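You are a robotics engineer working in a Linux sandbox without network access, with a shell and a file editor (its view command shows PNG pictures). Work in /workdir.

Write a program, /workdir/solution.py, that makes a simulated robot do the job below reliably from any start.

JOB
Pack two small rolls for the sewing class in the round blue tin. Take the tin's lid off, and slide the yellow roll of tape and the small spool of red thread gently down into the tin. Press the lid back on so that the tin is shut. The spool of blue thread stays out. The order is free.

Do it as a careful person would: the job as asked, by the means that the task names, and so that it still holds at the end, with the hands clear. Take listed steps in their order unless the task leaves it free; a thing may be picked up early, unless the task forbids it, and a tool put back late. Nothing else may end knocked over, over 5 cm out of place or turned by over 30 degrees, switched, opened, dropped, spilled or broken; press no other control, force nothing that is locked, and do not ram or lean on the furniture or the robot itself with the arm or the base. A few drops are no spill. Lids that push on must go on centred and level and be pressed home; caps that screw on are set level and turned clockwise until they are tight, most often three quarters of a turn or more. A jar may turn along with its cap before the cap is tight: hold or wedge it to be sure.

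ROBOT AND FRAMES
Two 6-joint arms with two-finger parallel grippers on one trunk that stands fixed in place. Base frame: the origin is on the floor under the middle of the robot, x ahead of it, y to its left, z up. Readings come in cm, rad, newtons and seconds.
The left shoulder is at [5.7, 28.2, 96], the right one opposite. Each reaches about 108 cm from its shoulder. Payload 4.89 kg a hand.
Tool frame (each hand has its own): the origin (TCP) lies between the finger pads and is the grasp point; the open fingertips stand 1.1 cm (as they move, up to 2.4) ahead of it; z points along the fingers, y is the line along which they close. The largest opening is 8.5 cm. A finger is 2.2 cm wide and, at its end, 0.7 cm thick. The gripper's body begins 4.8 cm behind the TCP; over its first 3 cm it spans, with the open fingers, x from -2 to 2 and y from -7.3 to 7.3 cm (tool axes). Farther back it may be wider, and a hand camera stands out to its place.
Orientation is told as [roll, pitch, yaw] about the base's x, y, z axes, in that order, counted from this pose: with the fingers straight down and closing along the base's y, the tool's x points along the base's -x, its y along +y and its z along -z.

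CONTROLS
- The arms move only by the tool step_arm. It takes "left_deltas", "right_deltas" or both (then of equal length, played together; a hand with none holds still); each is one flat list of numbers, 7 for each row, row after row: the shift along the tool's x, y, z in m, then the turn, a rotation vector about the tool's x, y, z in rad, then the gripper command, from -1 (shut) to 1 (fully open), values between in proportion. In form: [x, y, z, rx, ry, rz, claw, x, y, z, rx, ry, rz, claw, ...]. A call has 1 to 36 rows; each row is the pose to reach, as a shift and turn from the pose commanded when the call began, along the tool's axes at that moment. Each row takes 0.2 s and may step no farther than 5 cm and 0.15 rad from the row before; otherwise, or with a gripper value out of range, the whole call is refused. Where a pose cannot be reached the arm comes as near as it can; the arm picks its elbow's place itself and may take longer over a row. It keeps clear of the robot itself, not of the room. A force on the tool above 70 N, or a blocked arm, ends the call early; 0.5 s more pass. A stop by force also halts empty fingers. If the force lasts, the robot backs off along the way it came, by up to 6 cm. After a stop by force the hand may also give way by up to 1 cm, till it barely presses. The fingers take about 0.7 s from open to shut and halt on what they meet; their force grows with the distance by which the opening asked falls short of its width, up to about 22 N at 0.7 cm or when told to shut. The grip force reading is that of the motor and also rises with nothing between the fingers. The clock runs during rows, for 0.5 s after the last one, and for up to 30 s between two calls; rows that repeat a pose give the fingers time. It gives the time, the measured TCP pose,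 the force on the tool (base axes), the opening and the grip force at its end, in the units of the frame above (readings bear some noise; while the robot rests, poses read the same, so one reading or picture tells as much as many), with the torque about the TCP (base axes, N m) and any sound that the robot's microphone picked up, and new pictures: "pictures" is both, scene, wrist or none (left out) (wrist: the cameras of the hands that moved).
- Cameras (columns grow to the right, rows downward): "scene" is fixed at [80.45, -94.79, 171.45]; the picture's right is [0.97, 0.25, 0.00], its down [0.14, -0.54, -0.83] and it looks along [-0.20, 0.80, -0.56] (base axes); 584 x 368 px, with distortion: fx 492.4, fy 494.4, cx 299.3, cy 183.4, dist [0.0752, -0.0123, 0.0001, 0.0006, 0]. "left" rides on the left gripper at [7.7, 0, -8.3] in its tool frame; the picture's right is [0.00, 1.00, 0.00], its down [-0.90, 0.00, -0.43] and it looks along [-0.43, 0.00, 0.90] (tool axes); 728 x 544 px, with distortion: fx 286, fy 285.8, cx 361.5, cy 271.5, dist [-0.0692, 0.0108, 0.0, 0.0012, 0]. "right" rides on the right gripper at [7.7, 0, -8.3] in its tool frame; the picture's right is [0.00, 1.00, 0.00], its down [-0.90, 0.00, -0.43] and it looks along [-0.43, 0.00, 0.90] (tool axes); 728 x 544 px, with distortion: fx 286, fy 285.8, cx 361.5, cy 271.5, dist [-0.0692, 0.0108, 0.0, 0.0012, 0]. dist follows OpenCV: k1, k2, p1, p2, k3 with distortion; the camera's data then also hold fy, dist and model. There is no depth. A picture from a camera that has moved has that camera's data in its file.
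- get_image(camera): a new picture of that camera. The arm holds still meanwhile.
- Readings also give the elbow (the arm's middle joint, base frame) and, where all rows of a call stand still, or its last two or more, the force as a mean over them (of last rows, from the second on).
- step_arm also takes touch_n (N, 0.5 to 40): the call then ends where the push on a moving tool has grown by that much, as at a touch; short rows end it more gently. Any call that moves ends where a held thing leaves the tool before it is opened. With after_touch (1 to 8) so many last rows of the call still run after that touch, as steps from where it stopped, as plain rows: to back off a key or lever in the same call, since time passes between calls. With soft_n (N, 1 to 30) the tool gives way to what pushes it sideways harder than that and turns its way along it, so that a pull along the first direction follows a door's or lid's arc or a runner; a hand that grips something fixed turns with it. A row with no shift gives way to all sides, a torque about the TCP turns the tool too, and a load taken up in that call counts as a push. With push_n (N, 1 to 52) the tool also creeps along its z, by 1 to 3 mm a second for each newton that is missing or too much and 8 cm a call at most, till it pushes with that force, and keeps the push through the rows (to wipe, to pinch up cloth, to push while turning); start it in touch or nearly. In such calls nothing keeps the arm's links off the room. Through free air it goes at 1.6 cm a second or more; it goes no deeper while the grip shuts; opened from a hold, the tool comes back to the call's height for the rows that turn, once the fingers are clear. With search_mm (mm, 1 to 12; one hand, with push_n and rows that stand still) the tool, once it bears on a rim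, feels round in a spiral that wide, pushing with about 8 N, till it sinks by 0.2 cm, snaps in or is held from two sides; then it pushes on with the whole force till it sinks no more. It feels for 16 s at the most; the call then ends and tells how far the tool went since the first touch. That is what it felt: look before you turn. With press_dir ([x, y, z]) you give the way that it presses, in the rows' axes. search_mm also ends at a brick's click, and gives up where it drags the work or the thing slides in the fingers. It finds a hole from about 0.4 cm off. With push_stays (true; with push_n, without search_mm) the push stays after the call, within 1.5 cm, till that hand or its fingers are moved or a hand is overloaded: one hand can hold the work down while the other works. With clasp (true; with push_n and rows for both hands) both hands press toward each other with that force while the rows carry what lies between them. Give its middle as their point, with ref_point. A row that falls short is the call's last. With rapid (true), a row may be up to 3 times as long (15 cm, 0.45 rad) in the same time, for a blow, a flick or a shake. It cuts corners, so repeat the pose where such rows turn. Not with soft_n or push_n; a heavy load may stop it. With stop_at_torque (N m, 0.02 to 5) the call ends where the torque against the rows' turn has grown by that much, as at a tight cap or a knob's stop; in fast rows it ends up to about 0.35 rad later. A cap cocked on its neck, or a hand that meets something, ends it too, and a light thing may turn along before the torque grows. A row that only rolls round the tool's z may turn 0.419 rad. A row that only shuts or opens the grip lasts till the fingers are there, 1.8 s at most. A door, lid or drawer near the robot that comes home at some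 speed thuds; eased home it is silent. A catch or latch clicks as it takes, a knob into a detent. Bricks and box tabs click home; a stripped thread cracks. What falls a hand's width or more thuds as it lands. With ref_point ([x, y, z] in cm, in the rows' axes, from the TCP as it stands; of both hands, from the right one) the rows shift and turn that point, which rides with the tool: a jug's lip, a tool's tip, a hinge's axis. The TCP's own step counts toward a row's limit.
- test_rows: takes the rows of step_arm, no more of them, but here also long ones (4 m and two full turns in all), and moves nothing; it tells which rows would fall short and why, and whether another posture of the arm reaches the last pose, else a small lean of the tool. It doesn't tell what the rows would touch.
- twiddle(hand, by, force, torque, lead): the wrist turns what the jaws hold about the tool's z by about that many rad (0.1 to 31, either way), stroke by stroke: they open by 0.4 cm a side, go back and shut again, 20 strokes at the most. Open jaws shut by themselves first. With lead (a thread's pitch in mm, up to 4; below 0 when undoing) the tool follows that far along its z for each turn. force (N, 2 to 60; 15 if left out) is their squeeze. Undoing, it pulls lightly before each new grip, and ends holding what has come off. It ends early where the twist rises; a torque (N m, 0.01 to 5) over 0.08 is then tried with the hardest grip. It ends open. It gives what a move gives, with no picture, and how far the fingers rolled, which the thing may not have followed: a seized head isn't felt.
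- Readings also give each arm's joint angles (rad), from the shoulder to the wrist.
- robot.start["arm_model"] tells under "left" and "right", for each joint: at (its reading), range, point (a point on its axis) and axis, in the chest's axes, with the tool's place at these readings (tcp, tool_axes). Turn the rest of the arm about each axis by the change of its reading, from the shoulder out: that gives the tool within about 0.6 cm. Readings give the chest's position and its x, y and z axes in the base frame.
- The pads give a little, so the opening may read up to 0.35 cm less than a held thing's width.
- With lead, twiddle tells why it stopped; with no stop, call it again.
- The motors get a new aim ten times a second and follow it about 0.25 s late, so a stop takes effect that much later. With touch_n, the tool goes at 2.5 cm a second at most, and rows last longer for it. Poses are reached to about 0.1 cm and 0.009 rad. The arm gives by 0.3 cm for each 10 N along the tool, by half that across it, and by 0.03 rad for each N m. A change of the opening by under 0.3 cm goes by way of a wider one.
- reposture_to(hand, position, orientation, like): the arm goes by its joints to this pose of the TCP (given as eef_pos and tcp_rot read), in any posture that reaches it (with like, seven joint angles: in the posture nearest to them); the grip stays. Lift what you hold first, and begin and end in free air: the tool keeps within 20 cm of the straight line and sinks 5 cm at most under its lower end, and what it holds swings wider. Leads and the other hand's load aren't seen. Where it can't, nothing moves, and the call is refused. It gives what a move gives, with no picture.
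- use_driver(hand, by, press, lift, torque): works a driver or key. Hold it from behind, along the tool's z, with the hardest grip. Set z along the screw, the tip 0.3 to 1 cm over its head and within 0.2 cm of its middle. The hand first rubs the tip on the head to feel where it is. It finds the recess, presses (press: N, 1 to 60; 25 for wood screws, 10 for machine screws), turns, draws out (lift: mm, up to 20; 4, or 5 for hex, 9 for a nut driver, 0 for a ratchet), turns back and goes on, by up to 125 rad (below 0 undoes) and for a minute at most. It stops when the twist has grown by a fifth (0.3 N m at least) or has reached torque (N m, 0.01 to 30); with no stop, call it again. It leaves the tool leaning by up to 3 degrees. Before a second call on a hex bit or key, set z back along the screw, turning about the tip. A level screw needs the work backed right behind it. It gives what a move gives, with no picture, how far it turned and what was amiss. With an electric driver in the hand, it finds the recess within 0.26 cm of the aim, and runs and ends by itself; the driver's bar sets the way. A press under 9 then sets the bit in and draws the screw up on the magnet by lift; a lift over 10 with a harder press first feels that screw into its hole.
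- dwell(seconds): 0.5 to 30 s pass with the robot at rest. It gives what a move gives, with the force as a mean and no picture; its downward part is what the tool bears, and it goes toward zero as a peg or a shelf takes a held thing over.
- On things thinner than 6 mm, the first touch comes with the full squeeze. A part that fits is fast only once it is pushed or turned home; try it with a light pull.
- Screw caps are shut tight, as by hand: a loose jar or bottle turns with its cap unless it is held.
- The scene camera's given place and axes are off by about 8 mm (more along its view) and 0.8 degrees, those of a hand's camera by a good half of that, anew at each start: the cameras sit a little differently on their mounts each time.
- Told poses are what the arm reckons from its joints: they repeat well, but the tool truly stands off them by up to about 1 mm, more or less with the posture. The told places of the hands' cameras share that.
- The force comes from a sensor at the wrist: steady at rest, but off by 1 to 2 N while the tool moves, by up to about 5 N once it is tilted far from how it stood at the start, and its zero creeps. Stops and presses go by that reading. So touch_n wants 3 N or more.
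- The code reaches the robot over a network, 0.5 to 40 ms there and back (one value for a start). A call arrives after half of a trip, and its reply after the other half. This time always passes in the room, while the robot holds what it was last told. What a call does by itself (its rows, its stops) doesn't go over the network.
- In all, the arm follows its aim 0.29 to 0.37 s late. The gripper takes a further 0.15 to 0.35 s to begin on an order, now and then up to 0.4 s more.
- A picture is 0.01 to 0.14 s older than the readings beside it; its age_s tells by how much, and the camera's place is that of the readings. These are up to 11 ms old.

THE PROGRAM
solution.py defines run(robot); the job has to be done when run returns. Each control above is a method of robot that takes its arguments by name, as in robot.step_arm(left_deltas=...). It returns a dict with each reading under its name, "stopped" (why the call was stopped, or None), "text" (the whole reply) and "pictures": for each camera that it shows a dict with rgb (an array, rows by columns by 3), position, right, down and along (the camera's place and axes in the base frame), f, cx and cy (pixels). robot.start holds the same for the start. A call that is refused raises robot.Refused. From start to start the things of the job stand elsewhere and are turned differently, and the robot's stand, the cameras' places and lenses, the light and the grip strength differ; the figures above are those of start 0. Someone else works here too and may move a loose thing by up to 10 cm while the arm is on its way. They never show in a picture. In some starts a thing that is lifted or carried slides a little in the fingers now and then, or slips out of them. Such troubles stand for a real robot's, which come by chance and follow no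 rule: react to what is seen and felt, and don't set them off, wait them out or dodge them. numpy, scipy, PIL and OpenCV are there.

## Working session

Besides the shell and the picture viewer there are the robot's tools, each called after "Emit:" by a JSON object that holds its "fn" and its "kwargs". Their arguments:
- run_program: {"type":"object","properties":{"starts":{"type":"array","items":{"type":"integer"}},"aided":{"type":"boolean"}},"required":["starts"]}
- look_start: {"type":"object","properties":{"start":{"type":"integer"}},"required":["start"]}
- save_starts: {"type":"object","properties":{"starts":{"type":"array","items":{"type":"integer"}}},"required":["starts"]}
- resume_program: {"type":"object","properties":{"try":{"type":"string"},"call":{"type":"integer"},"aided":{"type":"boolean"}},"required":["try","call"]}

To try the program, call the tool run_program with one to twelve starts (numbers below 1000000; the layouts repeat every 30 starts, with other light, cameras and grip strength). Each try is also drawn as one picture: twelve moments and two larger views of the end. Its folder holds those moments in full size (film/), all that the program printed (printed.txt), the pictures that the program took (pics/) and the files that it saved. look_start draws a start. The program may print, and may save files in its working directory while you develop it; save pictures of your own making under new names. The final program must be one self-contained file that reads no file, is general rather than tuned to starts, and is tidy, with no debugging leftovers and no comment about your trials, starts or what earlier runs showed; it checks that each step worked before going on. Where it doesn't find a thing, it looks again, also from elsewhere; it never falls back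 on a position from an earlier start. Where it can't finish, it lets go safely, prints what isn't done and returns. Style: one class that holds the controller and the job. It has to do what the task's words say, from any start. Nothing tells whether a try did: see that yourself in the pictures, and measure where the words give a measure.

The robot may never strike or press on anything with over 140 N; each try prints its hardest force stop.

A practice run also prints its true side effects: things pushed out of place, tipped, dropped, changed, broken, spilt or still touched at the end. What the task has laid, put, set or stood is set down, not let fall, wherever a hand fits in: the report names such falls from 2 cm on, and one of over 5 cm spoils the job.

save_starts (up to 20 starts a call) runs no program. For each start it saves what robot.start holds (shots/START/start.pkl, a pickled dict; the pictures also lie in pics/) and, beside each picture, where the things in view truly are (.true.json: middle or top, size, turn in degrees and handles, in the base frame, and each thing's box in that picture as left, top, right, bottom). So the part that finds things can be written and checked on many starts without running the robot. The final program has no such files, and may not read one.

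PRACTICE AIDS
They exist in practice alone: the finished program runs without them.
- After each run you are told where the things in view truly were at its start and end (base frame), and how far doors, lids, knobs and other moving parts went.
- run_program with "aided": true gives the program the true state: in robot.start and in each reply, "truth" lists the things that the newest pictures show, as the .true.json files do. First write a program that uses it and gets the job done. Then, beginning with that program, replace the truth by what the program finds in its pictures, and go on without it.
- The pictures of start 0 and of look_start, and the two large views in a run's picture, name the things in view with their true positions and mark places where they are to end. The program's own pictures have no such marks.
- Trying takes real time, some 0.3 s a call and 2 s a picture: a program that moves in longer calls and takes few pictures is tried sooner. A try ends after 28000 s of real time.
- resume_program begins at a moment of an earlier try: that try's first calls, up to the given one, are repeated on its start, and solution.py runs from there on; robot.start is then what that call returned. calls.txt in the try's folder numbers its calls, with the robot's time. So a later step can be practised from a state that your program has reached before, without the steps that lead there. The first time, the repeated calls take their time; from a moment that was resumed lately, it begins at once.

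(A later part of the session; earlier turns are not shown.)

Emit:
{"fn": "run_program", "kwargs": {"starts": [33,36,37,38,39,40,41,42,43,44,45,46], "aided": true}}

```text
start 33: the program ran to its end; ended at 185 s after 122 calls; force stops 0; side effects: none; picture: runs/011_start33/film.png
truly, at the start (base frame, cm): clip tin middle [78.0, 0.0, 94.2], turned -90.0 degrees; masking tape middle [77.2, -42.8, 91.2], turned 40.0 degrees; red thread spool middle [67.7, 25.0, 92.3], turned -118.0 degrees
truly, at the end (base frame, cm): clip tin middle [78.1, 0.0, 94.2], turned -90.0 degrees; masking tape middle [78.7, 2.2, 91.6], turned 40.0 degrees; red thread spool middle [78.7, 2.0, 92.7], turned -118.0 degrees; blue thread spool middle [75.0, 30.0, 92.3], turned -90.0 degrees; lid middle [78.1, 0.0, 98.8], turned -90.0 degrees; plush rabbit leg middle [106.6, -43.1, 106.6], turned to 0.3 degrees (shut 0.0, open 50.0); yellow floral bunny ear middle [97.8, -17.3, 91.1], its own corners [[95.0, -11.2, 91.1], [95.2, -26.9, 91.0], [101.1, -26.7, 91.0], [100.2, -11.0, 91.1]], 100% lying open
truly, parts that move: plush rabbit leg turns from 0 (shut) to 50 (open) degrees: 0.3 at the start, 0.3 to 0.3 on the way, 0.3 at the end; plush rabbit leg turns from 0 (shut) to 50 (open) degrees: 0.3 at the start, 0.3 to 0.3 on the way, 0.3 at the end; plush rabbit leg turns from 0 (shut) to 50 (open) degrees: -0.6 at the start, -0.6 to -0.6 on the way, -0.6 at the end; plush rabbit head turns from 0 (shut) to 30 (open) degrees: -0.3 at the start, -0.3 to -0.3 on the way, -0.3 at the end; plush rabbit arm turns from 0 (shut) to 50 (open) degrees: -0.4 at the start, -0.4 to 0.5 on the way, 0.5 at the end; plush rabbit arm turns from 0 (shut) to 50 (open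) degrees: 0.5 at the start, 0.5 to 0.5 on the way, 0.5 at the end; plush rabbit ear turns from 0 (shut) to 70 (open) degrees: 0.8 at the start, 0.8 to 0.8 on the way, 0.8 at the end; plush rabbit arm turns from 0 (shut) to 50 (open) degrees: -0.4 at the start, -0.4 to -0.4 on the way, -0.4 at the end
Done: both rolls are in the tin and it is shut.
calls 122 pics 53 t 185.2 cpu 7 max 1.1 pick-tape@51

start 36: the program ran to its end; ended at 242 s after 178 calls; force stops 0; side effects: none; picture: runs/011_start36/film.png
truly, at the start (base frame, cm): clip tin middle [73.0, 5.0, 94.2], turned -90.0 degrees; masking tape middle [72.9, -17.4, 91.2], turned -150.0 degrees; red thread spool middle [65.1, 20.3, 92.3], turned 67.0 degrees; lid middle [73.0, 5.0, 98.8], turned -90.0 degrees; blue thread spool middle [70.0, 35.0, 92.3], turned -90.0 degrees
truly, at the end (base frame, cm): clip tin middle [73.4, 5.4, 94.2], turned -90.0 degrees; masking tape middle [73.4, 7.7, 91.6], turned -153.0 degrees; red thread spool middle [73.5, 7.6, 92.7], turned 56.0 degrees; blue thread spool middle [70.0, 35.0, 92.3], turned -90.0 degrees; lid middle [73.4, 5.4, 98.8], turned -93.0 degrees; plush rabbit leg middle [101.6, -38.1, 106.6], turned to 0.3 degrees (shut 0.0, open 50.0); yellow floral bunny ear middle [92.8, -12.2, 91.1], its own corners [[90.0, -6.2, 91.1], [90.2, -21.8, 91.0], [96.1, -21.6, 91.0], [95.2, -6.0, 91.1]], 100% lying open
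truly, parts that move: plush rabbit leg turns from 0 (shut) to 50 (open) degrees: 0.3 at the start, 0.3 to 0.3 on the way, 0.3 at the end; plush rabbit leg turns from 0 (shut) to 50 (open) degrees: 0.3 at the start, 0.3 to 0.3 on the way, 0.3 at the end; plush rabbit arm turns from 0 (shut) to 50 (open) degrees: 0.5 at the start, 0.5 to 0.5 on the way, 0.5 at the end; plush rabbit ear turns from 0 (shut) to 70 (open) degrees: 0.8 at the start, 0.8 to 0.8 on the way, 0.8 at the end; plush rabbit leg turns from 0 (shut) to 50 (open) degrees: -0.6 at the start, -0.6 to -0.6 on the way, -0.6 at the end; plush rabbit head turns from 0 (shut) to 30 (open) degrees: -0.3 at the start, -0.3 to -0.3 on the way, -0.3 at the end; plush rabbit arm turns from 0 (shut) to 50 (open) degrees: 0.5 at the start, 0.5 to 0.5 on the way, 0.5 at the end; plush rabbit arm turns from 0 (shut) to 50 (open) degrees: -0.4 at the start, -0.4 to -0.4 on the way, -0.4 at the end
The lid slipped out of the fingers.
Done: both rolls are in the tin and it is shut.
calls 178 pics 81 t 242.1 cpu 9 max 2.0 press_lid_on@107

start 37: the program ran to its end; ended at 186 s after 122 calls; force stops 0; side effects: none; picture: runs/011_start37/film.png
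truly, at the start (base frame, cm): clip tin middle [78.0, 5.0, 94.2], turned -90.0 degrees; masking tape middle [82.4, -42.3, 91.2], turned -77.0 degrees; red thread spool middle [86.1, 19.6, 92.3], turned 86.0 degrees; lid middle [78.0, 5.0, 98.8], turned -90.0 degrees
truly, at the end (base frame, cm): clip tin middle [78.0, 5.0, 94.2], turned -90.0 degrees; masking tape middle [78.6, 7.1, 91.6], turned -80.0 degrees; red thread spool middle [78.6, 7.1, 92.7], turned 88.0 degrees; blue thread spool middle [75.0, 35.0, 92.3], turned -90.0 degrees; lid middle [78.0, 5.0, 98.8], turned -90.0 degrees; plush rabbit leg middle [106.6, -38.1, 106.6], turned to 0.3 degrees (shut 0.0, open 50.0); yellow floral bunny ear middle [97.8, -12.3, 91.1], its own corners [[95.0, -6.2, 91.1], [95.2, -21.9, 91.0], [101.1, -21.7, 91.0], [100.2, -6.0, 91.1]], 100% lying open
truly, parts that move: plush rabbit leg turns from 0 (shut) to 50 (open) degrees: 0.3 at the start, 0.3 to 0.3 on the way, 0.3 at the end; plush rabbit leg turns from 0 (shut) to 50 (open) degrees: 0.3 at the start, 0.3 to 0.3 on the way, 0.3 at the end; plush rabbit leg turns from 0 (shut) to 50 (open) degrees: -0.6 at the start, -0.6 to -0.6 on the way, -0.6 at the end; plush rabbit arm turns from 0 (shut) to 50 (open) degrees: 0.5 at the start, 0.5 to 0.5 on the way, 0.5 at the end; plush rabbit ear turns from 0 (shut) to 70 (open) degrees: 0.8 at the start, 0.8 to 0.8 on the way, 0.8 at the end; plush rabbit head turns from 0 (shut) to 30 (open) degrees: -0.3 at the start, -0.3 to -0.3 on the way, -0.3 at the end; plush rabbit arm turns from 0 (shut) to 50 (open) degrees: 0.5 at the start, 0.5 to 0.5 on the way, 0.5 at the end; plush rabbit ear turns from 0 (shut) to 70 (open) degrees: 0.8 at the start, 0.8 to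 0.8 on the way, 0.8 at the end
Done: both rolls are in the tin and it is shut.
calls 122 pics 54 t 185.9 cpu 8 max 1.8 pick-spool@70

start 38: the program ran to its end; ended at 198 s after 130 calls; force stops 0; side effects: none; picture: runs/011_start38/film.png
truly, at the start (base frame, cm): clip tin middle [78.0, 0.0, 94.2], turned -90.0 degrees; masking tape middle [82.1, -32.3, 91.2], turned -47.0 degrees; red thread spool middle [79.9, 25.2, 92.3], turned -141.0 degrees
truly, at the end (base frame, cm): clip tin middle [78.0, 0.0, 94.2], turned -90.0 degrees; masking tape middle [79.7, -1.7, 91.6], turned 0.0 degrees; red thread spool middle [79.8, -1.6, 92.7], turned -141.0 degrees; blue thread spool middle [75.0, 30.0, 92.3], turned -90.0 degrees; lid middle [78.0, 0.0, 98.8], turned -91.0 degrees; plush rabbit leg middle [106.6, -43.1, 106.6], turned to 0.3 degrees (shut 0.0, open 50.0); yellow floral bunny ear middle [97.8, -17.2, 91.1], its own corners [[95.0, -11.2, 91.1], [95.2, -26.8, 91.0], [101.1, -26.6, 91.0], [100.2, -11.0, 91.1]], 100% lying open
truly, parts that move: plush rabbit leg turns from 0 (shut) to 50 (open) degrees: 0.3 at the start, 0.3 to 0.3 on the way, 0.3 at the end; plush rabbit leg turns from 0 (shut) to 50 (open) degrees: 0.3 at the start, 0.3 to 0.3 on the way, 0.3 at the end; plush rabbit arm turns from 0 (shut) to 50 (open) degrees: 0.5 at the start, 0.5 to 0.5 on the way, 0.5 at the end; plush rabbit ear turns from 0 (shut) to 70 (open) degrees: 0.8 at the start, 0.8 to 0.8 on the way, 0.8 at the end; plush rabbit leg turns from 0 (shut) to 50 (open) degrees: -0.6 at the start, -0.6 to -0.6 on the way, -0.6 at the end; plush rabbit head turns from 0 (shut) to 30 (open) degrees: -0.3 at the start, -0.3 to -0.3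 on the way, -0.3 at the end; plush rabbit arm turns from 0 (shut) to 50 (open) degrees: 0.5 at the start, 0.5 to 0.5 on the way, 0.5 at the end; plush rabbit arm turns from 0 (shut) to 50 (open) degrees: -0.4 at the start, -0.4 to -0.4 on the way, -0.4 at the end
The yellow tape slipped out of the fingers.
Done: both rolls are in the tin and it is shut.
calls 130 pics 57 t 197.7 cpu 9 max 2.8 pick-tape@59

start 39: the program ran to its end; ended at 180 s after 116 calls; force stops 0; side effects: none; picture: runs/011_start39/film.png
truly, at the start (base frame, cm): clip tin middle [78.0, 0.0, 94.2], turned -90.0 degrees; masking tape middle [77.2, -45.1, 91.2], turned -145.0 degrees; red thread spool middle [76.8, 41.3, 92.3], turned -141.0 degrees
truly, at the end (base frame, cm): clip tin middle [78.0, -0.1, 94.2], turned -90.0 degrees; masking tape middle [78.6, 2.1, 91.6], turned -148.0 degrees; red thread spool middle [78.7, 2.1, 92.7], turned -141.0 degrees; blue thread spool middle [75.0, 30.0, 92.3], turned -90.0 degrees; lid middle [78.0, -0.1, 98.8], turned -90.0 degrees; plush rabbit leg middle [106.6, -43.1, 106.6], turned to 0.3 degrees (shut 0.0, open 50.0); yellow floral bunny ear middle [97.8, -17.2, 91.1], its own corners [[95.0, -11.2, 91.1], [95.2, -26.8, 91.0], [101.1, -26.6, 91.0], [100.2, -11.0, 91.1]], 100% lying open
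truly, parts that move: plush rabbit leg turns from 0 (shut) to 50 (open) degrees: 0.3 at the start, 0.3 to 0.3 on the way, 0.3 at the end; plush rabbit leg turns from 0 (shut) to 50 (open) degrees: 0.3 at the start, 0.3 to 0.3 on the way, 0.3 at the end; plush rabbit leg turns from 0 (shut) to 50 (open) degrees: -0.6 at the start, -0.6 to -0.6 on the way, -0.6 at the end; plush rabbit arm turns from 0 (shut) to 50 (open) degrees: 0.5 at the start, 0.5 to 0.5 on the way, 0.5 at the end; plush rabbit ear turns from 0 (shut) to 70 (open) degrees: 0.8 at the start, 0.8 to 0.8 on the way, 0.8 at the end; plush rabbit head turns from 0 (shut) to 30 (open) degrees: -0.3 at the start, -0.3 to -0.3 on the way, -0.3 at the end; plush rabbit arm turns from 0 (shut) to 50 (open) degrees: 0.5 at the start, 0.5 to 0.5 on the way, 0.5 at the end; plush rabbit arm turns from 0 (shut) to 50 (open) degrees: -0.4 at the start, -0.4 to -0.4 on the way, -0.4 at the end
Done: both rolls are in the tin and it is shut.
calls 116 pics 51 t 180.1 cpu 6 max 0.9

start 40: the program ran to its end; ended at 196 s after 132 calls; force stops 0; side effects: none; picture: runs/011_start40/film.png
truly, at the start (base frame, cm): clip tin middle [78.0, 5.0, 94.2], turned -90.0 degrees; masking tape middle [70.3, -25.7, 91.2], turned 180.0 degrees; red thread spool middle [69.5, 23.0, 92.3], turned -1.0 degrees
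truly, at the end (base frame, cm): clip tin middle [78.0, 5.0, 94.2], turned -90.0 degrees; masking tape middle [78.0, 7.1, 91.6], turned 176.0 degrees; red thread spool middle [78.1, 7.1, 92.7], turned -10.0 degrees; blue thread spool middle [75.0, 35.0, 92.3], turned -90.0 degrees; lid middle [78.0, 5.0, 98.8], turned -93.0 degrees; plush rabbit leg middle [106.6, -38.1, 106.6], turned to 0.3 degrees (shut 0.0, open 50.0); yellow floral bunny ear middle [97.8, -12.2, 91.1], its own corners [[95.0, -6.2, 91.1], [95.2, -21.8, 91.0], [101.1, -21.6, 91.0], [100.2, -6.0, 91.1]], 100% lying open
truly, parts that move: plush rabbit leg turns from 0 (shut) to 50 (open) degrees: 0.3 at the start, 0.3 to 0.3 on the way, 0.3 at the end; plush rabbit leg turns from 0 (shut) to 50 (open) degrees: 0.3 at the start, 0.3 to 0.3 on the way, 0.3 at the end; plush rabbit leg turns from 0 (shut) to 50 (open) degrees: -0.6 at the start, -0.6 to -0.6 on the way, -0.6 at the end; plush rabbit head turns from 0 (shut) to 30 (open) degrees: -0.3 at the start, -0.3 to -0.3 on the way, -0.3 at the end; plush rabbit arm turns from 0 (shut) to 50 (open) degrees: -0.4 at the start, -0.4 to 0.5 on the way, 0.5 at the end; plush rabbit arm turns from 0 (shut) to 50 (open) degrees: 0.5 at the start, 0.5 to 0.5 on the way, 0.5 at the end; plush rabbit ear turns from 0 (shut) to 70 (open) degrees: 0.8 at the start, 0.8 to 0.8 on the way, 0.8 at the end; plush rabbit arm turns from 0 (shut) to 50 (open) degrees: -0.4 at the start, -0.4 to -0.4 on the way, -0.4 at the end
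The lid slipped out of the fingers.
Done: both rolls are in the tin and it is shut.
calls 132 pics 58 t 196.3 cpu 7 max 0.9 pick-lid@107

start 41: the program ran to its end; ended at 199 s after 124 calls; force stops 0; side effects: none; picture: runs/011_start41/film.png
truly, at the start (base frame, cm): clip tin middle [73.0, -5.0, 94.2], turned -90.0 degrees; masking tape middle [69.1, -37.4, 91.2], turned 29.0 degrees; red thread spool middle [61.0, 19.4, 92.3], turned -117.0 degrees
truly, at the end (base frame, cm): clip tin middle [73.0, -5.0, 94.2], turned -90.0 degrees; masking tape middle [73.6, -2.7, 91.6], turned 30.0 degrees; red thread spool middle [73.6, -2.8, 92.7], turned -117.0 degrees; blue thread spool middle [70.0, 25.0, 92.3], turned -90.0 degrees; lid middle [73.0, -5.0, 98.8], turned -90.0 degrees; plush rabbit leg middle [101.6, -48.1, 106.6], turned to 0.3 degrees (shut 0.0, open 50.0); yellow floral bunny ear middle [92.8, -22.2, 91.1], its own corners [[90.0, -16.2, 91.1], [90.2, -31.8, 91.0], [96.1, -31.6, 91.0], [95.2, -16.0, 91.1]], 100% lying open
truly, parts that move: plush rabbit leg turns from 0 (shut) to 50 (open) degrees: 0.3 at the start, 0.3 to 0.3 on the way, 0.3 at the end; plush rabbit leg turns from 0 (shut) to 50 (open) degrees: 0.3 at the start, 0.3 to 0.3 on the way, 0.3 at the end; plush rabbit leg turns from 0 (shut) to 50 (open) degrees: -0.6 at the start, -0.6 to -0.6 on the way, -0.6 at the end; plush rabbit head turns from 0 (shut) to 30 (open) degrees: -0.3 at the start, -0.3 to -0.3 on the way, -0.3 at the end; plush rabbit arm turns from 0 (shut) to 50 (open) degrees: -0.4 at the start, -0.4 to 0.5 on the way, 0.5 at the end; plush rabbit arm turns from 0 (shut) to 50 (open) degrees: 0.5 at the start, 0.5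 to 0.5 on the way, 0.5 at the end; plush rabbit ear turns from 0 (shut) to 70 (open) degrees: 0.8 at the start, 0.8 to 0.8 on the way, 0.8 at the end; plush rabbit arm turns from 0 (shut) to 50 (open) degrees: -0.4 at the start, -0.4 to -0.4 on the way, -0.4 at the end
Done: both rolls are in the tin and it is shut.
calls 124 pics 54 t 198.5 cpu 7 max 1.2

start 42: the program ran to its end; ended at 186 s after 116 calls; force stops 0; side effects: none; picture: runs/011_start42/film.png
truly, at the start (base frame, cm): clip tin middle [73.0, 5.0, 94.2], turned -90.0 degrees; masking tape middle [76.9, -32.0, 91.2], turned -44.0 degrees; red thread spool middle [80.2, 31.4, 92.3], turned -167.0 degrees; blue thread spool middle [70.0, 35.0, 92.3], turned -90.0 degrees; lid middle [73.0, 5.0, 98.8], turned -90.0 degrees
truly, at the end (base frame, cm): clip tin middle [73.0, 5.0, 94.2], turned -90.0 degrees; masking tape middle [73.5, 2.8, 91.6], turned -28.0 degrees; red thread spool middle [73.5, 2.6, 92.7], turned -168.0 degrees; blue thread spool middle [70.0, 35.0, 92.3], turned -90.0 degrees; lid middle [73.0, 5.0, 98.8], turned -90.0 degrees; plush rabbit leg middle [101.6, -38.1, 106.6], turned to 0.3 degrees (shut 0.0, open 50.0); yellow floral bunny ear middle [92.8, -12.3, 91.1], its own corners [[90.0, -6.2, 91.1], [90.2, -21.9, 91.0], [96.1, -21.7, 91.0], [95.2, -6.0, 91.1]], 100% lying open
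truly, parts that move: plush rabbit leg turns from 0 (shut) to 50 (open) degrees: 0.3 at the start, 0.3 to 0.3 on the way, 0.3 at the end; plush rabbit arm turns from 0 (shut) to 50 (open) degrees: 0.5 at the start, 0.5 to 0.5 on the way, 0.5 at the end; plush rabbit head turns from 0 (shut) to 30 (open) degrees: -0.3 at the start, -0.3 to -0.3 on the way, -0.3 at the end; plush rabbit leg turns from 0 (shut) to 50 (open) degrees: 0.3 at the start, 0.3 to 0.3 on the way, 0.3 at the end; plush rabbit leg turns from 0 (shut) to 50 (open) degrees: -0.6 at the start, -0.6 to -0.6 on the way, -0.6 at the end; plush rabbit ear turns from 0 (shut) to 70 (open) degrees: 0.8 at the start, 0.8 to 0.8 on the way, 0.8 at the end; plush rabbit arm turns from 0 (shut) to 50 (open) degrees: 0.5 at the start, 0.5 to 0.5 on the way, 0.5 at the end; plush rabbit ear turns from 0 (shut) to 70 (open) degrees: 0.8 at the start, 0.8 to 0.8 on the way, 0.8 at the end
Done: both rolls are in the tin and it is shut.
calls 116 pics 51 t 186.1 cpu 6 max 1.5

start 43: the program ran to its end; ended at 274 s after 227 calls; force stops 0; side effects: clip tin was pushed out of place; picture: runs/011_start43/film.png
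truly, at the start (base frame, cm): clip tin middle [73.0, 0.0, 94.2], turned -90.0 degrees; masking tape middle [67.6, -42.7, 91.2], turned 70.0 degrees; red thread spool middle [77.6, 29.3, 92.3], turned 136.0 degrees; lid middle [73.0, 0.0, 98.8], turned -90.0 degrees; blue thread spool middle [70.0, 30.0, 92.3], turned -90.0 degrees
truly, at the end (base frame, cm): clip tin middle [66.3, -24.3, 94.2], turned -93.0 degrees; masking tape middle [67.1, -21.9, 91.6], turned 63.0 degrees; red thread spool middle [67.2, -21.9, 92.7], turned 116.0 degrees; blue thread spool middle [70.0, 30.0, 92.3], turned -90.0 degrees; lid middle [66.3, -24.3, 98.8], turned -78.0 degrees
truly, parts that move: plush rabbit leg turns from 0 (shut) to 50 (open) degrees: 0.3 at the start, 0.3 to 0.3 on the way, 0.3 at the end; plush rabbit leg turns from 0 (shut) to 50 (open) degrees: -0.6 at the start, -0.6 to -0.6 on the way, -0.6 at the end; plush rabbit arm turns from 0 (shut) to 50 (open) degrees: 0.5 at the start, 0.5 to 0.5 on the way, 0.5 at the end; plush rabbit ear turns from 0 (shut) to 70 (open) degrees: 0.8 at the start, 0.8 to 0.8 on the way, 0.8 at the end; plush rabbit head turns from 0 (shut) to 30 (open) degrees: -0.3 at the start, -0.3 to -0.3 on the way, -0.3 at the end; plush rabbit leg turns from 0 (shut) to 50 (open) degrees: 0.3 at the start, 0.3 to 0.3 on the way, 0.3 at the end; plush rabbit arm turns from 0 (shut) to 50 (open) degrees: 0.5 at the start, 0.5 to 0.5 on the way, 0.5 at the end; plush rabbit ear turns from 0 (shut) to 70 (open) degrees: 0.8 at the start, 0.8 to 0.8 on the way, 0.8 at the end
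The red spool slipped out of the fingers.
The lid slipped out of the fingers.
The lid slipped out of the fingers.
The lid slipped out of the fingers.
Done: both rolls are in the tin and it is shut.
calls 227 pics 105 t 274.5 cpu 13 max 1.4 lower_into_tin@82 set_down@93 set_down@112 search-lid@144 pick-lid@158 press_lid_on@174 press_lid_on@190

start 44: the program ran to its end; ended at 182 s after 116 calls; force stops 0; side effects: none; picture: runs/011_start44/film.png
truly, at the start (base frame, cm): clip tin middle [78.0, 5.0, 94.2], turned -90.0 degrees; masking tape middle [71.0, -26.8, 91.2], turned -43.0 degrees; red thread spool middle [67.6, 32.0, 92.3], turned 170.0 degrees
truly, at the end (base frame, cm): clip tin middle [78.0, 5.0, 94.2], turned -90.0 degrees; masking tape middle [78.5, 7.2, 91.6], turned -59.0 degrees; red thread spool middle [78.5, 7.3, 92.7], turned 170.0 degrees; blue thread spool middle [75.0, 35.0, 92.3], turned -90.0 degrees; lid middle [78.0, 5.0, 98.8], turned -75.0 degrees; plush rabbit leg middle [106.6, -38.1, 106.6], turned to 0.3 degrees (shut 0.0, open 50.0); yellow floral bunny ear middle [97.8, -12.3, 91.1], its own corners [[95.0, -6.2, 91.1], [95.2, -21.9, 91.0], [101.1, -21.7, 91.0], [100.2, -6.0, 91.1]], 100% lying open
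truly, parts that move: plush rabbit leg turns from 0 (shut) to 50 (open) degrees: 0.3 at the start, 0.3 to 0.3 on the way, 0.3 at the end; plush rabbit leg turns from 0 (shut) to 50 (open) degrees: 0.3 at the start, 0.3 to 0.3 on the way, 0.3 at the end; plush rabbit arm turns from 0 (shut) to 50 (open) degrees: 0.5 at the start, 0.5 to 0.5 on the way, 0.5 at the end; plush rabbit leg turns from 0 (shut) to 50 (open) degrees: -0.6 at the start, -0.6 to -0.6 on the way, -0.6 at the end; plush rabbit head turns from 0 (shut) to 30 (open) degrees: -0.3 at the start, -0.3 to -0.3 on the way, -0.3 at the end; plush rabbit arm turns from 0 (shut) to 50 (open) degrees: 0.5 at the start, 0.5 to 0.5 on the way, 0.5 at the end; plush rabbit arm turns from 0 (shut) to 50 (open) degrees: -0.4 at the start, -0.4 to -0.4 on the way, -0.4 at the end; plush rabbit ear turns from 0 (shut) to 70 (open) degrees: 0.8 at the start, 0.8 to 0.8 on the way, 0.8 at the end
Done: both rolls are in the tin and it is shut.
calls 116 pics 51 t 181.6 cpu 7 max 1.5

start 45: the program ran to its end; ended at 185 s after 118 calls; force stops 0; side effects: none; picture: runs/011_start45/film.png
truly, at the start (base frame, cm): clip tin middle [78.0, 5.0, 94.2], turned -90.0 degrees; masking tape middle [80.3, -26.3, 91.2], turned 83.0 degrees; red thread spool middle [65.7, 40.1, 92.3], turned -110.0 degrees; lid middle [78.0, 5.0, 98.8], turned -90.0 degrees; blue thread spool middle [75.0, 35.0, 92.3], turned -90.0 degrees
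truly, at the end (base frame, cm): clip tin middle [78.0, 5.0, 94.2], turned -90.0 degrees; masking tape middle [78.6, 7.2, 91.6], turned 67.0 degrees; red thread spool middle [78.6, 7.3, 92.7], turned -94.0 degrees; blue thread spool middle [75.0, 35.0, 92.3], turned -90.0 degrees; lid middle [78.0, 5.0, 98.8], turned -75.0 degrees; plush rabbit leg middle [106.6, -38.1, 106.6], turned to 0.3 degrees (shut 0.0, open 50.0)
truly, parts that move: plush rabbit leg turns from 0 (shut) to 50 (open) degrees: 0.3 at the start, 0.3 to 0.3 on the way, 0.3 at the end; plush rabbit leg turns from 0 (shut) to 50 (open) degrees: 0.3 at the start, 0.3 to 0.3 on the way, 0.3 at the end; plush rabbit arm turns from 0 (shut) to 50 (open) degrees: 0.5 at the start, 0.5 to 0.5 on the way, 0.5 at the end; plush rabbit leg turns from 0 (shut) to 50 (open) degrees: -0.6 at the start, -0.6 to -0.6 on the way, -0.6 at the end; plush rabbit head turns from 0 (shut) to 30 (open) degrees: -0.3 at the start, -0.3 to -0.3 on the way, -0.3 at the end; plush rabbit arm turns from 0 (shut) to 50 (open) degrees: 0.5 at the start, 0.5 to 0.5 on the way, 0.5 at the end; plush rabbit arm turns from 0 (shut) to 50 (open) degrees: -0.4 at the start, -0.4 to -0.4 on the way, -0.4 at the end; plush rabbit ear turns from 0 (shut) to 70 (open) degrees: 0.8 at the start, 0.8 to 0.8 on the way, 0.8 at the end
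Done: both rolls are in the tin and it is shut.
calls 118 pics 52 t 184.7 cpu 8 max 2.9

start 46: the program ran to its end; ended at 184 s after 118 calls; force stops 0; side effects: none; picture: runs/011_start46/film.png
truly, at the start (base frame, cm): clip tin middle [73.0, 0.0, 94.2], turned -90.0 degrees; masking tape middle [69.5, -25.3, 91.2], turned -37.0 degrees; red thread spool middle [77.9, 40.1, 92.3], turned 99.0 degrees; lid middle [73.0, 0.0, 98.8], turned -90.0 degrees; blue thread spool middle [70.0, 30.0, 92.3], turned -90.0 degrees
truly, at the end (base frame, cm): clip tin middle [73.0, 0.0, 94.2], turned -90.0 degrees; masking tape middle [73.0, 2.4, 91.6], turned -37.0 degrees; red thread spool middle [73.0, 2.4, 92.7], turned 99.0 degrees; blue thread spool middle [70.0, 30.0, 92.3], turned -90.0 degrees; lid middle [73.0, 0.0, 98.8], turned -90.0 degrees; plush rabbit leg middle [101.6, -43.1, 106.6], turned to 0.3 degrees (shut 0.0, open 50.0); yellow floral bunny ear middle [92.8, -17.2, 91.1], its own corners [[90.0, -11.2, 91.1], [90.2, -26.8, 91.0], [96.1, -26.6, 91.0], [95.2, -11.0, 91.1]], 100% lying open
truly, parts that move: plush rabbit leg turns from 0 (shut) to 50 (open) degrees: 0.3 at the start, 0.3 to 0.3 on the way, 0.3 at the end; plush rabbit arm turns from 0 (shut) to 50 (open) degrees: 0.5 at the start, 0.5 to 0.5 on the way, 0.5 at the end; plush rabbit leg turns from 0 (shut) to 50 (open) degrees: -0.6 at the start, -0.6 to -0.6 on the way, -0.6 at the end; plush rabbit head turns from 0 (shut) to 30 (open) degrees: -0.3 at the start, -0.3 to -0.3 on the way, -0.3 at the end; plush rabbit arm turns from 0 (shut) to 50 (open) degrees: 0.5 at the start, 0.5 to 0.5 on the way, 0.5 at the end; plush rabbit arm turns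 from 0 (shut) to 50 (open) degrees: -0.4 at the start, -0.4 to -0.4 on the way, -0.4 at the end; plush rabbit ear turns from 0 (shut) to 70 (open) degrees: 0.8 at the start, 0.8 to 0.8 on the way, 0.8 at the end; plush rabbit leg turns from 0 (shut) to 50 (open) degrees: 0.3 at the start, 0.3 to 0.3 on the way, 0.3 at the end
Done: both rolls are in the tin and it is shut.
calls 118 pics 52 t 184.2 cpu 8 max 2.6
```

```bash
cd /workdir && wc -l dev/main.py && cat dev/main.py | sed -n 1,420p
```

```text
1153 dev/main.py
"""Pack the yellow tape and the red spool into the round blue tin and press its lid back on.

Lengths are in cm, in the base frame. Every thing is modelled as a cylinder with a centre and an
axis, and is found by fitting that cylinder to the outline of its colour in the pictures.
A tool pose is a pair of a position and a rotation matrix whose columns are the tool's axes.
"""
from types import SimpleNamespace as Record

import cv2
import numpy as np
from numpy.linalg import norm
from scipy.ndimage import distance_transform_edt, gaussian_filter1d, map_coordinates, maximum_filter1d
from scipy.optimize import least_squares
from scipy.spatial.transform import Rotation, Slerp

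UP = np.array([0.0, 0.0, 1.0])
FLAT = np.array([1.0, 1.0, 0.0])
FINGERS_DOWN = np.diag([-1.0, 1.0, -1.0])
SIDE = {"left": 1, "right": -1}
OTHER = {"left": "right", "right": "left"}

TIN, SHUT_TIN, RIM, LID, KNOB = "tin", "shut tin", "rim", "lid", "knob"
TAPE, SPOOL, BLUE_SPOOL = "yellow tape", "red spool", "blue spool"
SPOOLS = (SPOOL, BLUE_SPOOL)
SHAPES = {
    TIN: Record(radius=9.73, height=8.5, bore=9.45, colour="blue"),
    SHUT_TIN: Record(radius=9.93, height=8.7, bore=0.0, colour="blue"),
    RIM: Record(radius=9.73, height=0.0, bore=0.0, colour=None),
    LID: Record(radius=9.93, height=1.6, bore=0.0, colour="blue"),
    KNOB: Record(radius=1.05, height=1.8, bore=0.0, colour=None),
    TAPE: Record(radius=5.62, height=2.5, bore=3.85, colour="yellow"),
    SPOOL: Record(radius=1.4, height=4.6, bore=0.0, colour="red"),
    BLUE_SPOOL: Record(radius=1.4, height=4.6, bore=0.0, colour="blue"),
}
THREAD = Record(radius=1.26, height=3.75)
KNOB_HEAD = 1.3  # height of its widest part over the lid
TIN_FLOOR = 0.4
COLOURS = {  # hue and its spread in degrees, least saturation, levels of chroma to cut at
    "blue": (224, 18, 0.2, (0.1, 0.2)),
    "yellow": (48, 11, 0.45, (0.15, 0.5)),
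    "red": (2, 12, 0.35, (0.08, 0.25)),
}
OUTLINE = 72  # points round an outline

FULL_OPENING = 8.5
MAX_ROWS = 36
MAX_STRETCH = 0.99  # share of the arm's length
MAX_ROLL = 2.8
MAX_TILT = 0.85
HOVER = {LID: 4.2, TAPE: 11.8, SPOOL: 11.0}  # height over its place at which a thing crosses the rim
ATTEMPTS = 10


class TinPacker:
    """The controller and the job."""

    def __init__(self, robot):
        self.robot = robot
        self.state = robot.start
        self.arms = {hand: self.arm_geometry(hand) for hand in SIDE}
        self.opening = dict.fromkeys(SIDE, FULL_OPENING)
        self.mounts = {camera: np.zeros(6) for camera in ("scene", *SIDE)}
        self.resting_hands = set()
        self.table = None  # height of the table top
        self.bare = None  # map of the bare table
        self.poses = {}
        self.hands = {}  # which hand deals with which thing
        self.load = None  # what is held, with its pose in the tool's frame
        self.tried_grasps = []
        self.wall_bias = np.zeros(3)
        self.snapped = False
        self.packed = set()
        self.shut = False

    # ------------------------------------------------------------------ the job

    def run(self):
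        try:
            self.prepare()
            self.open_tin()
            self.fill_tin()
            self.shut_tin()
        except (RuntimeError, self.robot.Refused) as trouble:
            print(f"Stopping: {trouble}.")
        try:
            self.let_go_safely()
        except (RuntimeError, self.robot.Refused) as trouble:
            print(f"The hands may not be clear: {trouble}.")
        undone = [f"the {name} is not in the tin" for name in (TAPE, SPOOL) if name not in self.packed]
        if not self.shut:
            undone.append("the lid has not been pressed back on")
        print(f"Not done: {'; '.join(undone)}." if undone else "Done: both rolls are in the tin and it is shut.")

    def prepare(self):
        """Find the tin, calibrate both hand cameras on it and survey the table."""
        self.find_shut_tin()
        sightings, heights, views = {}, [], []
        for hand in SIDE:
            sightings[hand] = self.circle_tin(hand)
            heights.append(self.table)
            views.append(self.survey(hand))
        for hand in SIDE:
            self.set_shut_tin(self.poses[TIN].centre, np.mean(heights))
            self.calibrate(hand, sightings[hand], height_slack=0.005)
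        self.map_table(views)
        views.append(self.picture("scene"))
        for name in (TAPE, SPOOL, BLUE_SPOOL):
            if not self.spot(name, views) and not self.search(name) and name != BLUE_SPOOL:
                raise RuntimeError(f"the {name} is nowhere to be seen")
        self.hands[LID] = self.nearer_hand(self.free_place(LID))

    def open_tin(self):
        """Take the lid off and lay it flat on a free part of the table."""
        for _ in range(ATTEMPTS):
            lid = self.locate(LID)
            if lid.resting and lid.centre[2] < self.table + 2 and self.gap(LID, TIN) > 0.5:
                self.find_open_tin(self.hands[LID])
                return
            if self.pick(LID, self.free_place(LID)):
                self.lay_on_table()
        raise RuntimeError("the lid could not be laid aside")

    def fill_tin(self):
        """Pack both rolls and look that they lie below the rim."""
        for _ in range(3):
            for name in (TAPE, SPOOL):
                if name not in self.packed:
                    self.pack(name)
            view = self.find_open_tin(self.hands[LID])
            for name in (TAPE, SPOOL):
                if not (self.spot(name, [view], self.poses[name].centre, 2) and self.is_inside(name)):
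                    self.locate(name)
            self.packed = {name for name in self.packed if self.is_inside(name)}
            if len(self.packed) == 2:
                return
        raise RuntimeError("the rolls do not stay in the tin")

    def pack(self, name):
        """Set a roll down in the tin. One that has slipped into it is taken again and set right, if a hand fits."""
        placed = False
        for attempt in range(ATTEMPTS):
            pose = self.locate(name)
            settled = placed and (pose.resting or name == SPOOL)
            if self.is_inside(name) and (settled or attempt > ATTEMPTS / 2 or not self.plan_grasp(name)):
                self.packed.add(name)
                return
            placed = self.pick(name) and self.lower_into_tin()
            if self.load:
                self.lay_on_table()
        raise RuntimeError(f"the {name} could not be put into the tin")

    def shut_tin(self):
        """Put the lid on until it is both heard to snap and seen to sit home."""
        for _ in range(ATTEMPTS):
            lid = self.locate(LID)
            if self.snapped and self.is_seated(lid):
                self.shut = True
                return
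            if self.pick(LID):
                if not self.press_lid_on() and self.load:
                    self.lay_on_table()
                    self.open_tin()
        raise RuntimeError("the lid does not snap on")

    def let_go_safely(self):
        if self.load:
            hand = self.load.hand
            position, rotation = self.tool(hand)
            lowest = (self.hand_points(0) @ rotation.T + position)[:, 2].min()
            self.shift(hand, -UP * (lowest - self.table - 0.3), step=0.3, touch_n=4)
            self.release()
        if TIN in self.poses:
            for hand in SIDE:
                self.rest(hand)

    def is_over_tin(self, point):
        return norm((point - self.poses[TIN].centre) * FLAT) < SHAPES[TIN].bore

    def is_inside(self, name):
        pose = self.poses[name]
        return self.is_over_tin(pose.centre) and self.top(name, pose) < self.top(TIN, self.poses[TIN]) - 0.3

    def is_seated(self, lid):
        off = lid.centre - self.place_in_tin(LID) - UP * SHAPES[LID].height / 2
        return norm(off * FLAT) < 0.8 and abs(off[2]) < 0.45 and norm(lid.axis * FLAT) < 0.04

    # ------------------------------------------------------------------ picking and placing

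    def pick(self, name, place=None):
        """Grasp a thing that has just been located and lift it a little. Tells whether it is held."""
        hand = self.hand_for(name)
        grasp = self.plan_grasp(name, place)
        if not grasp:
            raise RuntimeError(f"the fingers cannot get at the {name}")
        position, rotation = grasp.position, grasp.rotation
        back = -5.5 * rotation[:, 2]
        self.tried_grasps.append((position, rotation))
        self.opening[hand] = grasp.opening
        if not self.travel(hand, position + back, rotation):
            return False
        moved = self.displacement(name, hand)
        if norm(moved) > 0.8:
            return False
        position = position + moved
        self.follow(hand, [(position + 0.8 * back, rotation), (position, rotation)], step=0.5, touch_n=5)
        if norm(self.tool(hand)[0] - position) > 0.7 or norm(self.displacement(name, hand)) > 0.8:
            self.shift(hand, back)
            return False
        self.grip(hand, 0)
        self.load = self.as_load(name, hand, self.poses[name], self.tool(hand), grasp.width)
        if not self.is_gripping():
            self.load = None
            self.grip(hand, grasp.opening)
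            self.shift(hand, back)
            return False
        del self.poses[name]
        self.shift(hand, UP * 2.4, step=0.6)
        if not self.check_load(self.picture(hand)):
            return False
        self.tried_grasps.clear()
        return True

    def displacement(self, name, hand):
        """Look once more at a thing near the fingers and tell how far it is from where it was."""
        before, view = self.poses[name], self.picture(hand)
        now = self.refit(name, view, before, loose=not before.resting)
        if not now:
            self.spot(name, [view], before.centre, 15)
            return np.full(3, np.inf)
        now.resting = before.resting
        self.poses[name] = now
        return (now.centre - before.centre) * (FLAT if before.resting else 1)

    def is_gripping(self):
        return -0.9 < self.state[f"{self.load.hand}_width"] - self.load.width < 1.3

    def check_load(self, view=None):
        """Tell whether the load is still held; with a view, measure anew how it sits in the fingers."""
        load = self.load
        if not self.is_gripping():
            print(f"The {load.name} slipped out of the fingers.")
            self.release()
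            self.poses[load.name].centre[2] = self.table + 3
            self.note(self.robot.dwell(seconds=1.0))
            views = [self.picture(camera) for camera in (load.hand, "scene")]
            self.spot(load.name, views, self.poses[load.name].centre, 30)
            return False
        # The pads mirror a spool's thread, so a held spool is placed by touch alone.
        pose = view and load.name != SPOOL and self.refit(load.name, view, self.load_pose(), loose=True)
        if pose:
            self.load = self.as_load(load.name, load.hand, pose, self.tool(load.hand), load.width)
        return True

    def release(self):
        """Open the fingers a little and draw them straight out."""
        load, hand = self.load, self.load.hand
        self.poses[load.name] = self.load_pose()
        self.load = None
        self.grip(hand, load.width + 1.4)
        position, rotation = self.tool(hand)
        clear = position - 3.5 * rotation[:, 2]
        above = clear + UP * max(self.table + 13 - clear[2], 0)
        self.follow(hand, [(clear, rotation), (above, rotation)], step=1.5)

    def carry(self, place, height):
        """Bring the load to a height over a place (None: its place in the tin)."""
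        goal = self.plan_put(self.load, self.tool(self.load.hand)[1], place)
        if not goal:
            return False
        arrived = self.travel(self.load.hand, goal.position + UP * height, goal.rotation)
        return self.check_load() and arrived

    def set_down(self, level):
        """Lower the load until it is felt and seen to rest on that level, and let go."""
        hand = self.load.hand
        for _ in range(4):
            height = self.bottom(self.load.name, self.load_pose()) - level
            touched = height > 1.5 and not self.shift(hand, -UP * (height - 0.8), step=0.5, touch_n=4)
            if not touched:
                touched = not self.shift(hand, -UP * (min(height, 1.5) + 0.4), step=0.15, touch_n=3.5)
            if not self.check_load(self.picture(hand)):
                return False
            height = self.bottom(self.load.name, self.load_pose()) - level
            if touched and -0.9 < height < (2.0 if self.load.name == SPOOL else 0.9):
                self.release()
                return True
            if height < -0.9:
                break
        self.shift(hand, UP * 3)
        self.check_load()
        return False

    def lay_on_table(self):
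        """Set the load down on a free part of the table, unless it slips out on the way."""
        name = self.load.name
        for _ in range(4):
            if self.carry(self.free_place(name), 3) and self.check_load(self.picture(self.load.hand)):
                self.set_down(self.table)
            if not self.load:
                return
            views = [self.picture(camera) for camera in self.mounts]
            for other in {TAPE, SPOOL, BLUE_SPOOL} - {name} - self.packed:
                self.spot(other, views)
        raise RuntimeError(f"there is no place to lay the {name}")

    def lower_into_tin(self):
        name, hand = self.load.name, self.load.hand
        self.track_tin(OTHER[hand], least=1.0)
        for _ in range(4):
            if not self.carry(None, HOVER[name]):
                return False
            view = self.picture(hand)
            if not self.check_load(view):
                return False
            if not self.find_rim(view):
                self.track_tin(OTHER[hand])
            if TAPE in self.packed:
                self.spot(TAPE, [view], self.poses[TIN].centre, 6)
            position, rotation = self.tool(hand)
            goal = self.plan_put(self.load, rotation)
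            if not goal:
                return False
            if norm((goal.position - position) * FLAT) < 2.5:
                self.follow(hand, [(goal.position + UP * (HOVER[name] - 1), goal.rotation)], step=1.5)
                return self.check_load() and self.set_down(self.table + TIN_FLOOR)
        return False

    def press_lid_on(self):
        """Centre and level the held lid over the tin and press it down until it snaps."""
        hand = self.load.hand
        correction = np.zeros(3)
        self.track_tin(OTHER[hand])
        for _ in range(5):
            if not self.carry(None, HOVER[LID]):
                return False
            if self.track_tin(OTHER[hand]) > 1:
                continue
            for height in (2.6, 1.9):
                if not self.check_load(self.picture(hand)):
                    return False
                rotation = self.levelled(self.load, self.tool(hand)[1])
                home = self.put_position(self.load, rotation, self.place_in_tin(LID) + correction)
                self.follow(hand, [(home + UP * height, rotation)], step=0.5)
            for force in (12, 25):
                self.shift(hand, UP * (home[2] - 1.5 - self.tool(hand)[0][2]), step=0.15, touch_n=force)
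                if not self.check_load(self.picture(hand)):
                    return False
                if not self.snapped and not self.is_seated(self.load_pose()):
                    break
            if self.snapped:
                self.release()
                return True
            # A lid that has caught on the rim is high on the side to which it has to go.
            correction -= 0.15 * self.unit(self.load_pose().axis * FLAT)
            self.shift(hand, UP * 2.5, step=0.6)
            if not self.check_load(self.picture(hand)):
                return False
        return False

    # ------------------------------------------------------------------ planning

    def holds(self, name):
        """Ways to take a thing, as (point, closing axis, way of approach, width, cost)."""
        shape, pose = SHAPES[name], self.poses[name]
        centre, axis = pose.centre, pose.axis
        wall = (shape.radius + shape.bore) / 2
        for across in self.ring(axis, 24):
            if name == LID:
                yield centre + axis * (shape.height / 2 + KNOB_HEAD), across, -axis, 2 * SHAPES[KNOB].radius, 0
            elif name == TAPE:
                for side in (-1, 1):
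                    yield centre + side * wall * across, across, -axis, shape.radius - shape.bore, 0
            elif abs(across[2]) < 0.3:
                yield centre, across, self.unit(across * across[2] - UP), 2 * shape.radius, 0
        if name != LID and axis[2] < 0.65:
            down = self.unit(axis * axis[2] - UP)
            for side in (-1, 1):
                yield centre - down * wall * (name == TAPE), side * axis, down, shape.height, 2

    def grasps(self, name):
        """Tool poses for the holds, at several leans, depths and openings, that keep the fingers off the floor."""
        hand, pose = self.hand_for(name), self.poses[name]
        floor = self.table + TIN_FLOOR * self.is_over_tin(pose.centre) + 0.45
        for point, across, approach, width, extra in self.holds(name):
            for lean in (0, 0.15, -0.15, 0.3, -0.3, 0.55, -0.55):
                along = self.turn(across * lean) @ approach
                tilt = np.arccos(np.clip(-along[2], -1, 1))
                if tilt > MAX_TILT:
                    continue
                rotation = np.column_stack([np.cross(across, along), across, along])
                deepest = (KNOB_HEAD - 0.4 - 1.1 * abs(np.sin(lean))) / np.cos(lean) if name == LID else 1.0
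                dip = 1.1 * abs(rotation[2, 0]) + (width / 2 + 1.5) * abs(across[2])
                deepest = min(deepest, (point[2] - dip - floor) / -along[2])
                strain = max(self.strain(hand, point - along + UP * lift, rotation) for lift in (0, 5))
                for depth, spare in ((deepest, 2.6), (deepest, 1.4), (deepest - 0.7, 0.8)):
                    if depth > (0.15 if name == LID else -0.3):
                        position = point + along * (depth - self.fingertip(width))
                        cost = extra + 3 * abs(lean) + 1.5 * tilt + strain + 0.5 * (2.6 - spare) + 2 * (1 - depth)
                        cost += sum(3 for place, frame in self.tried_grasps
                                    if norm(place - position) < 1.5 and abs(frame[:, 1] @ across) > 0.95)
                        yield Record(position=position, rotation=rotation, width=width,
                                     opening=width + spare, cost=cost)

    def plan_grasp(self, name, place=None):
        """Choose the grasp that is most upright, well in reach, clear of all else and fit to put the thing."""
        hand, pose = self.hand_for(name), self.poses[name]
        best, put_costs = Record(cost=np.inf), {}
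        for grasp in sorted(self.grasps(name), key=lambda grasp: grasp.cost):
            if grasp.cost >= best.cost:
                break
            points = self.hand_points(grasp.opening) @ grasp.rotation.T + grasp.position
            points = np.vstack([points - back * grasp.rotation[:, 2] for back in (0, 2, 4)])
            if points[:, 2].min() < self.table + 0.2 or self.distances(name, pose, points).min() < 0.05:
                continue
            grasp.cost += self.crowding(points, name)
            if grasp.cost < best.cost:
                load = self.as_load(name, hand, pose, (grasp.position, grasp.rotation), grasp.width)
                key = tuple(np.round([*load.centre, *load.axis], 1))
                if key not in put_costs:
                    goal = self.plan_put(load, grasp.rotation, place, turn_cost=0)
```

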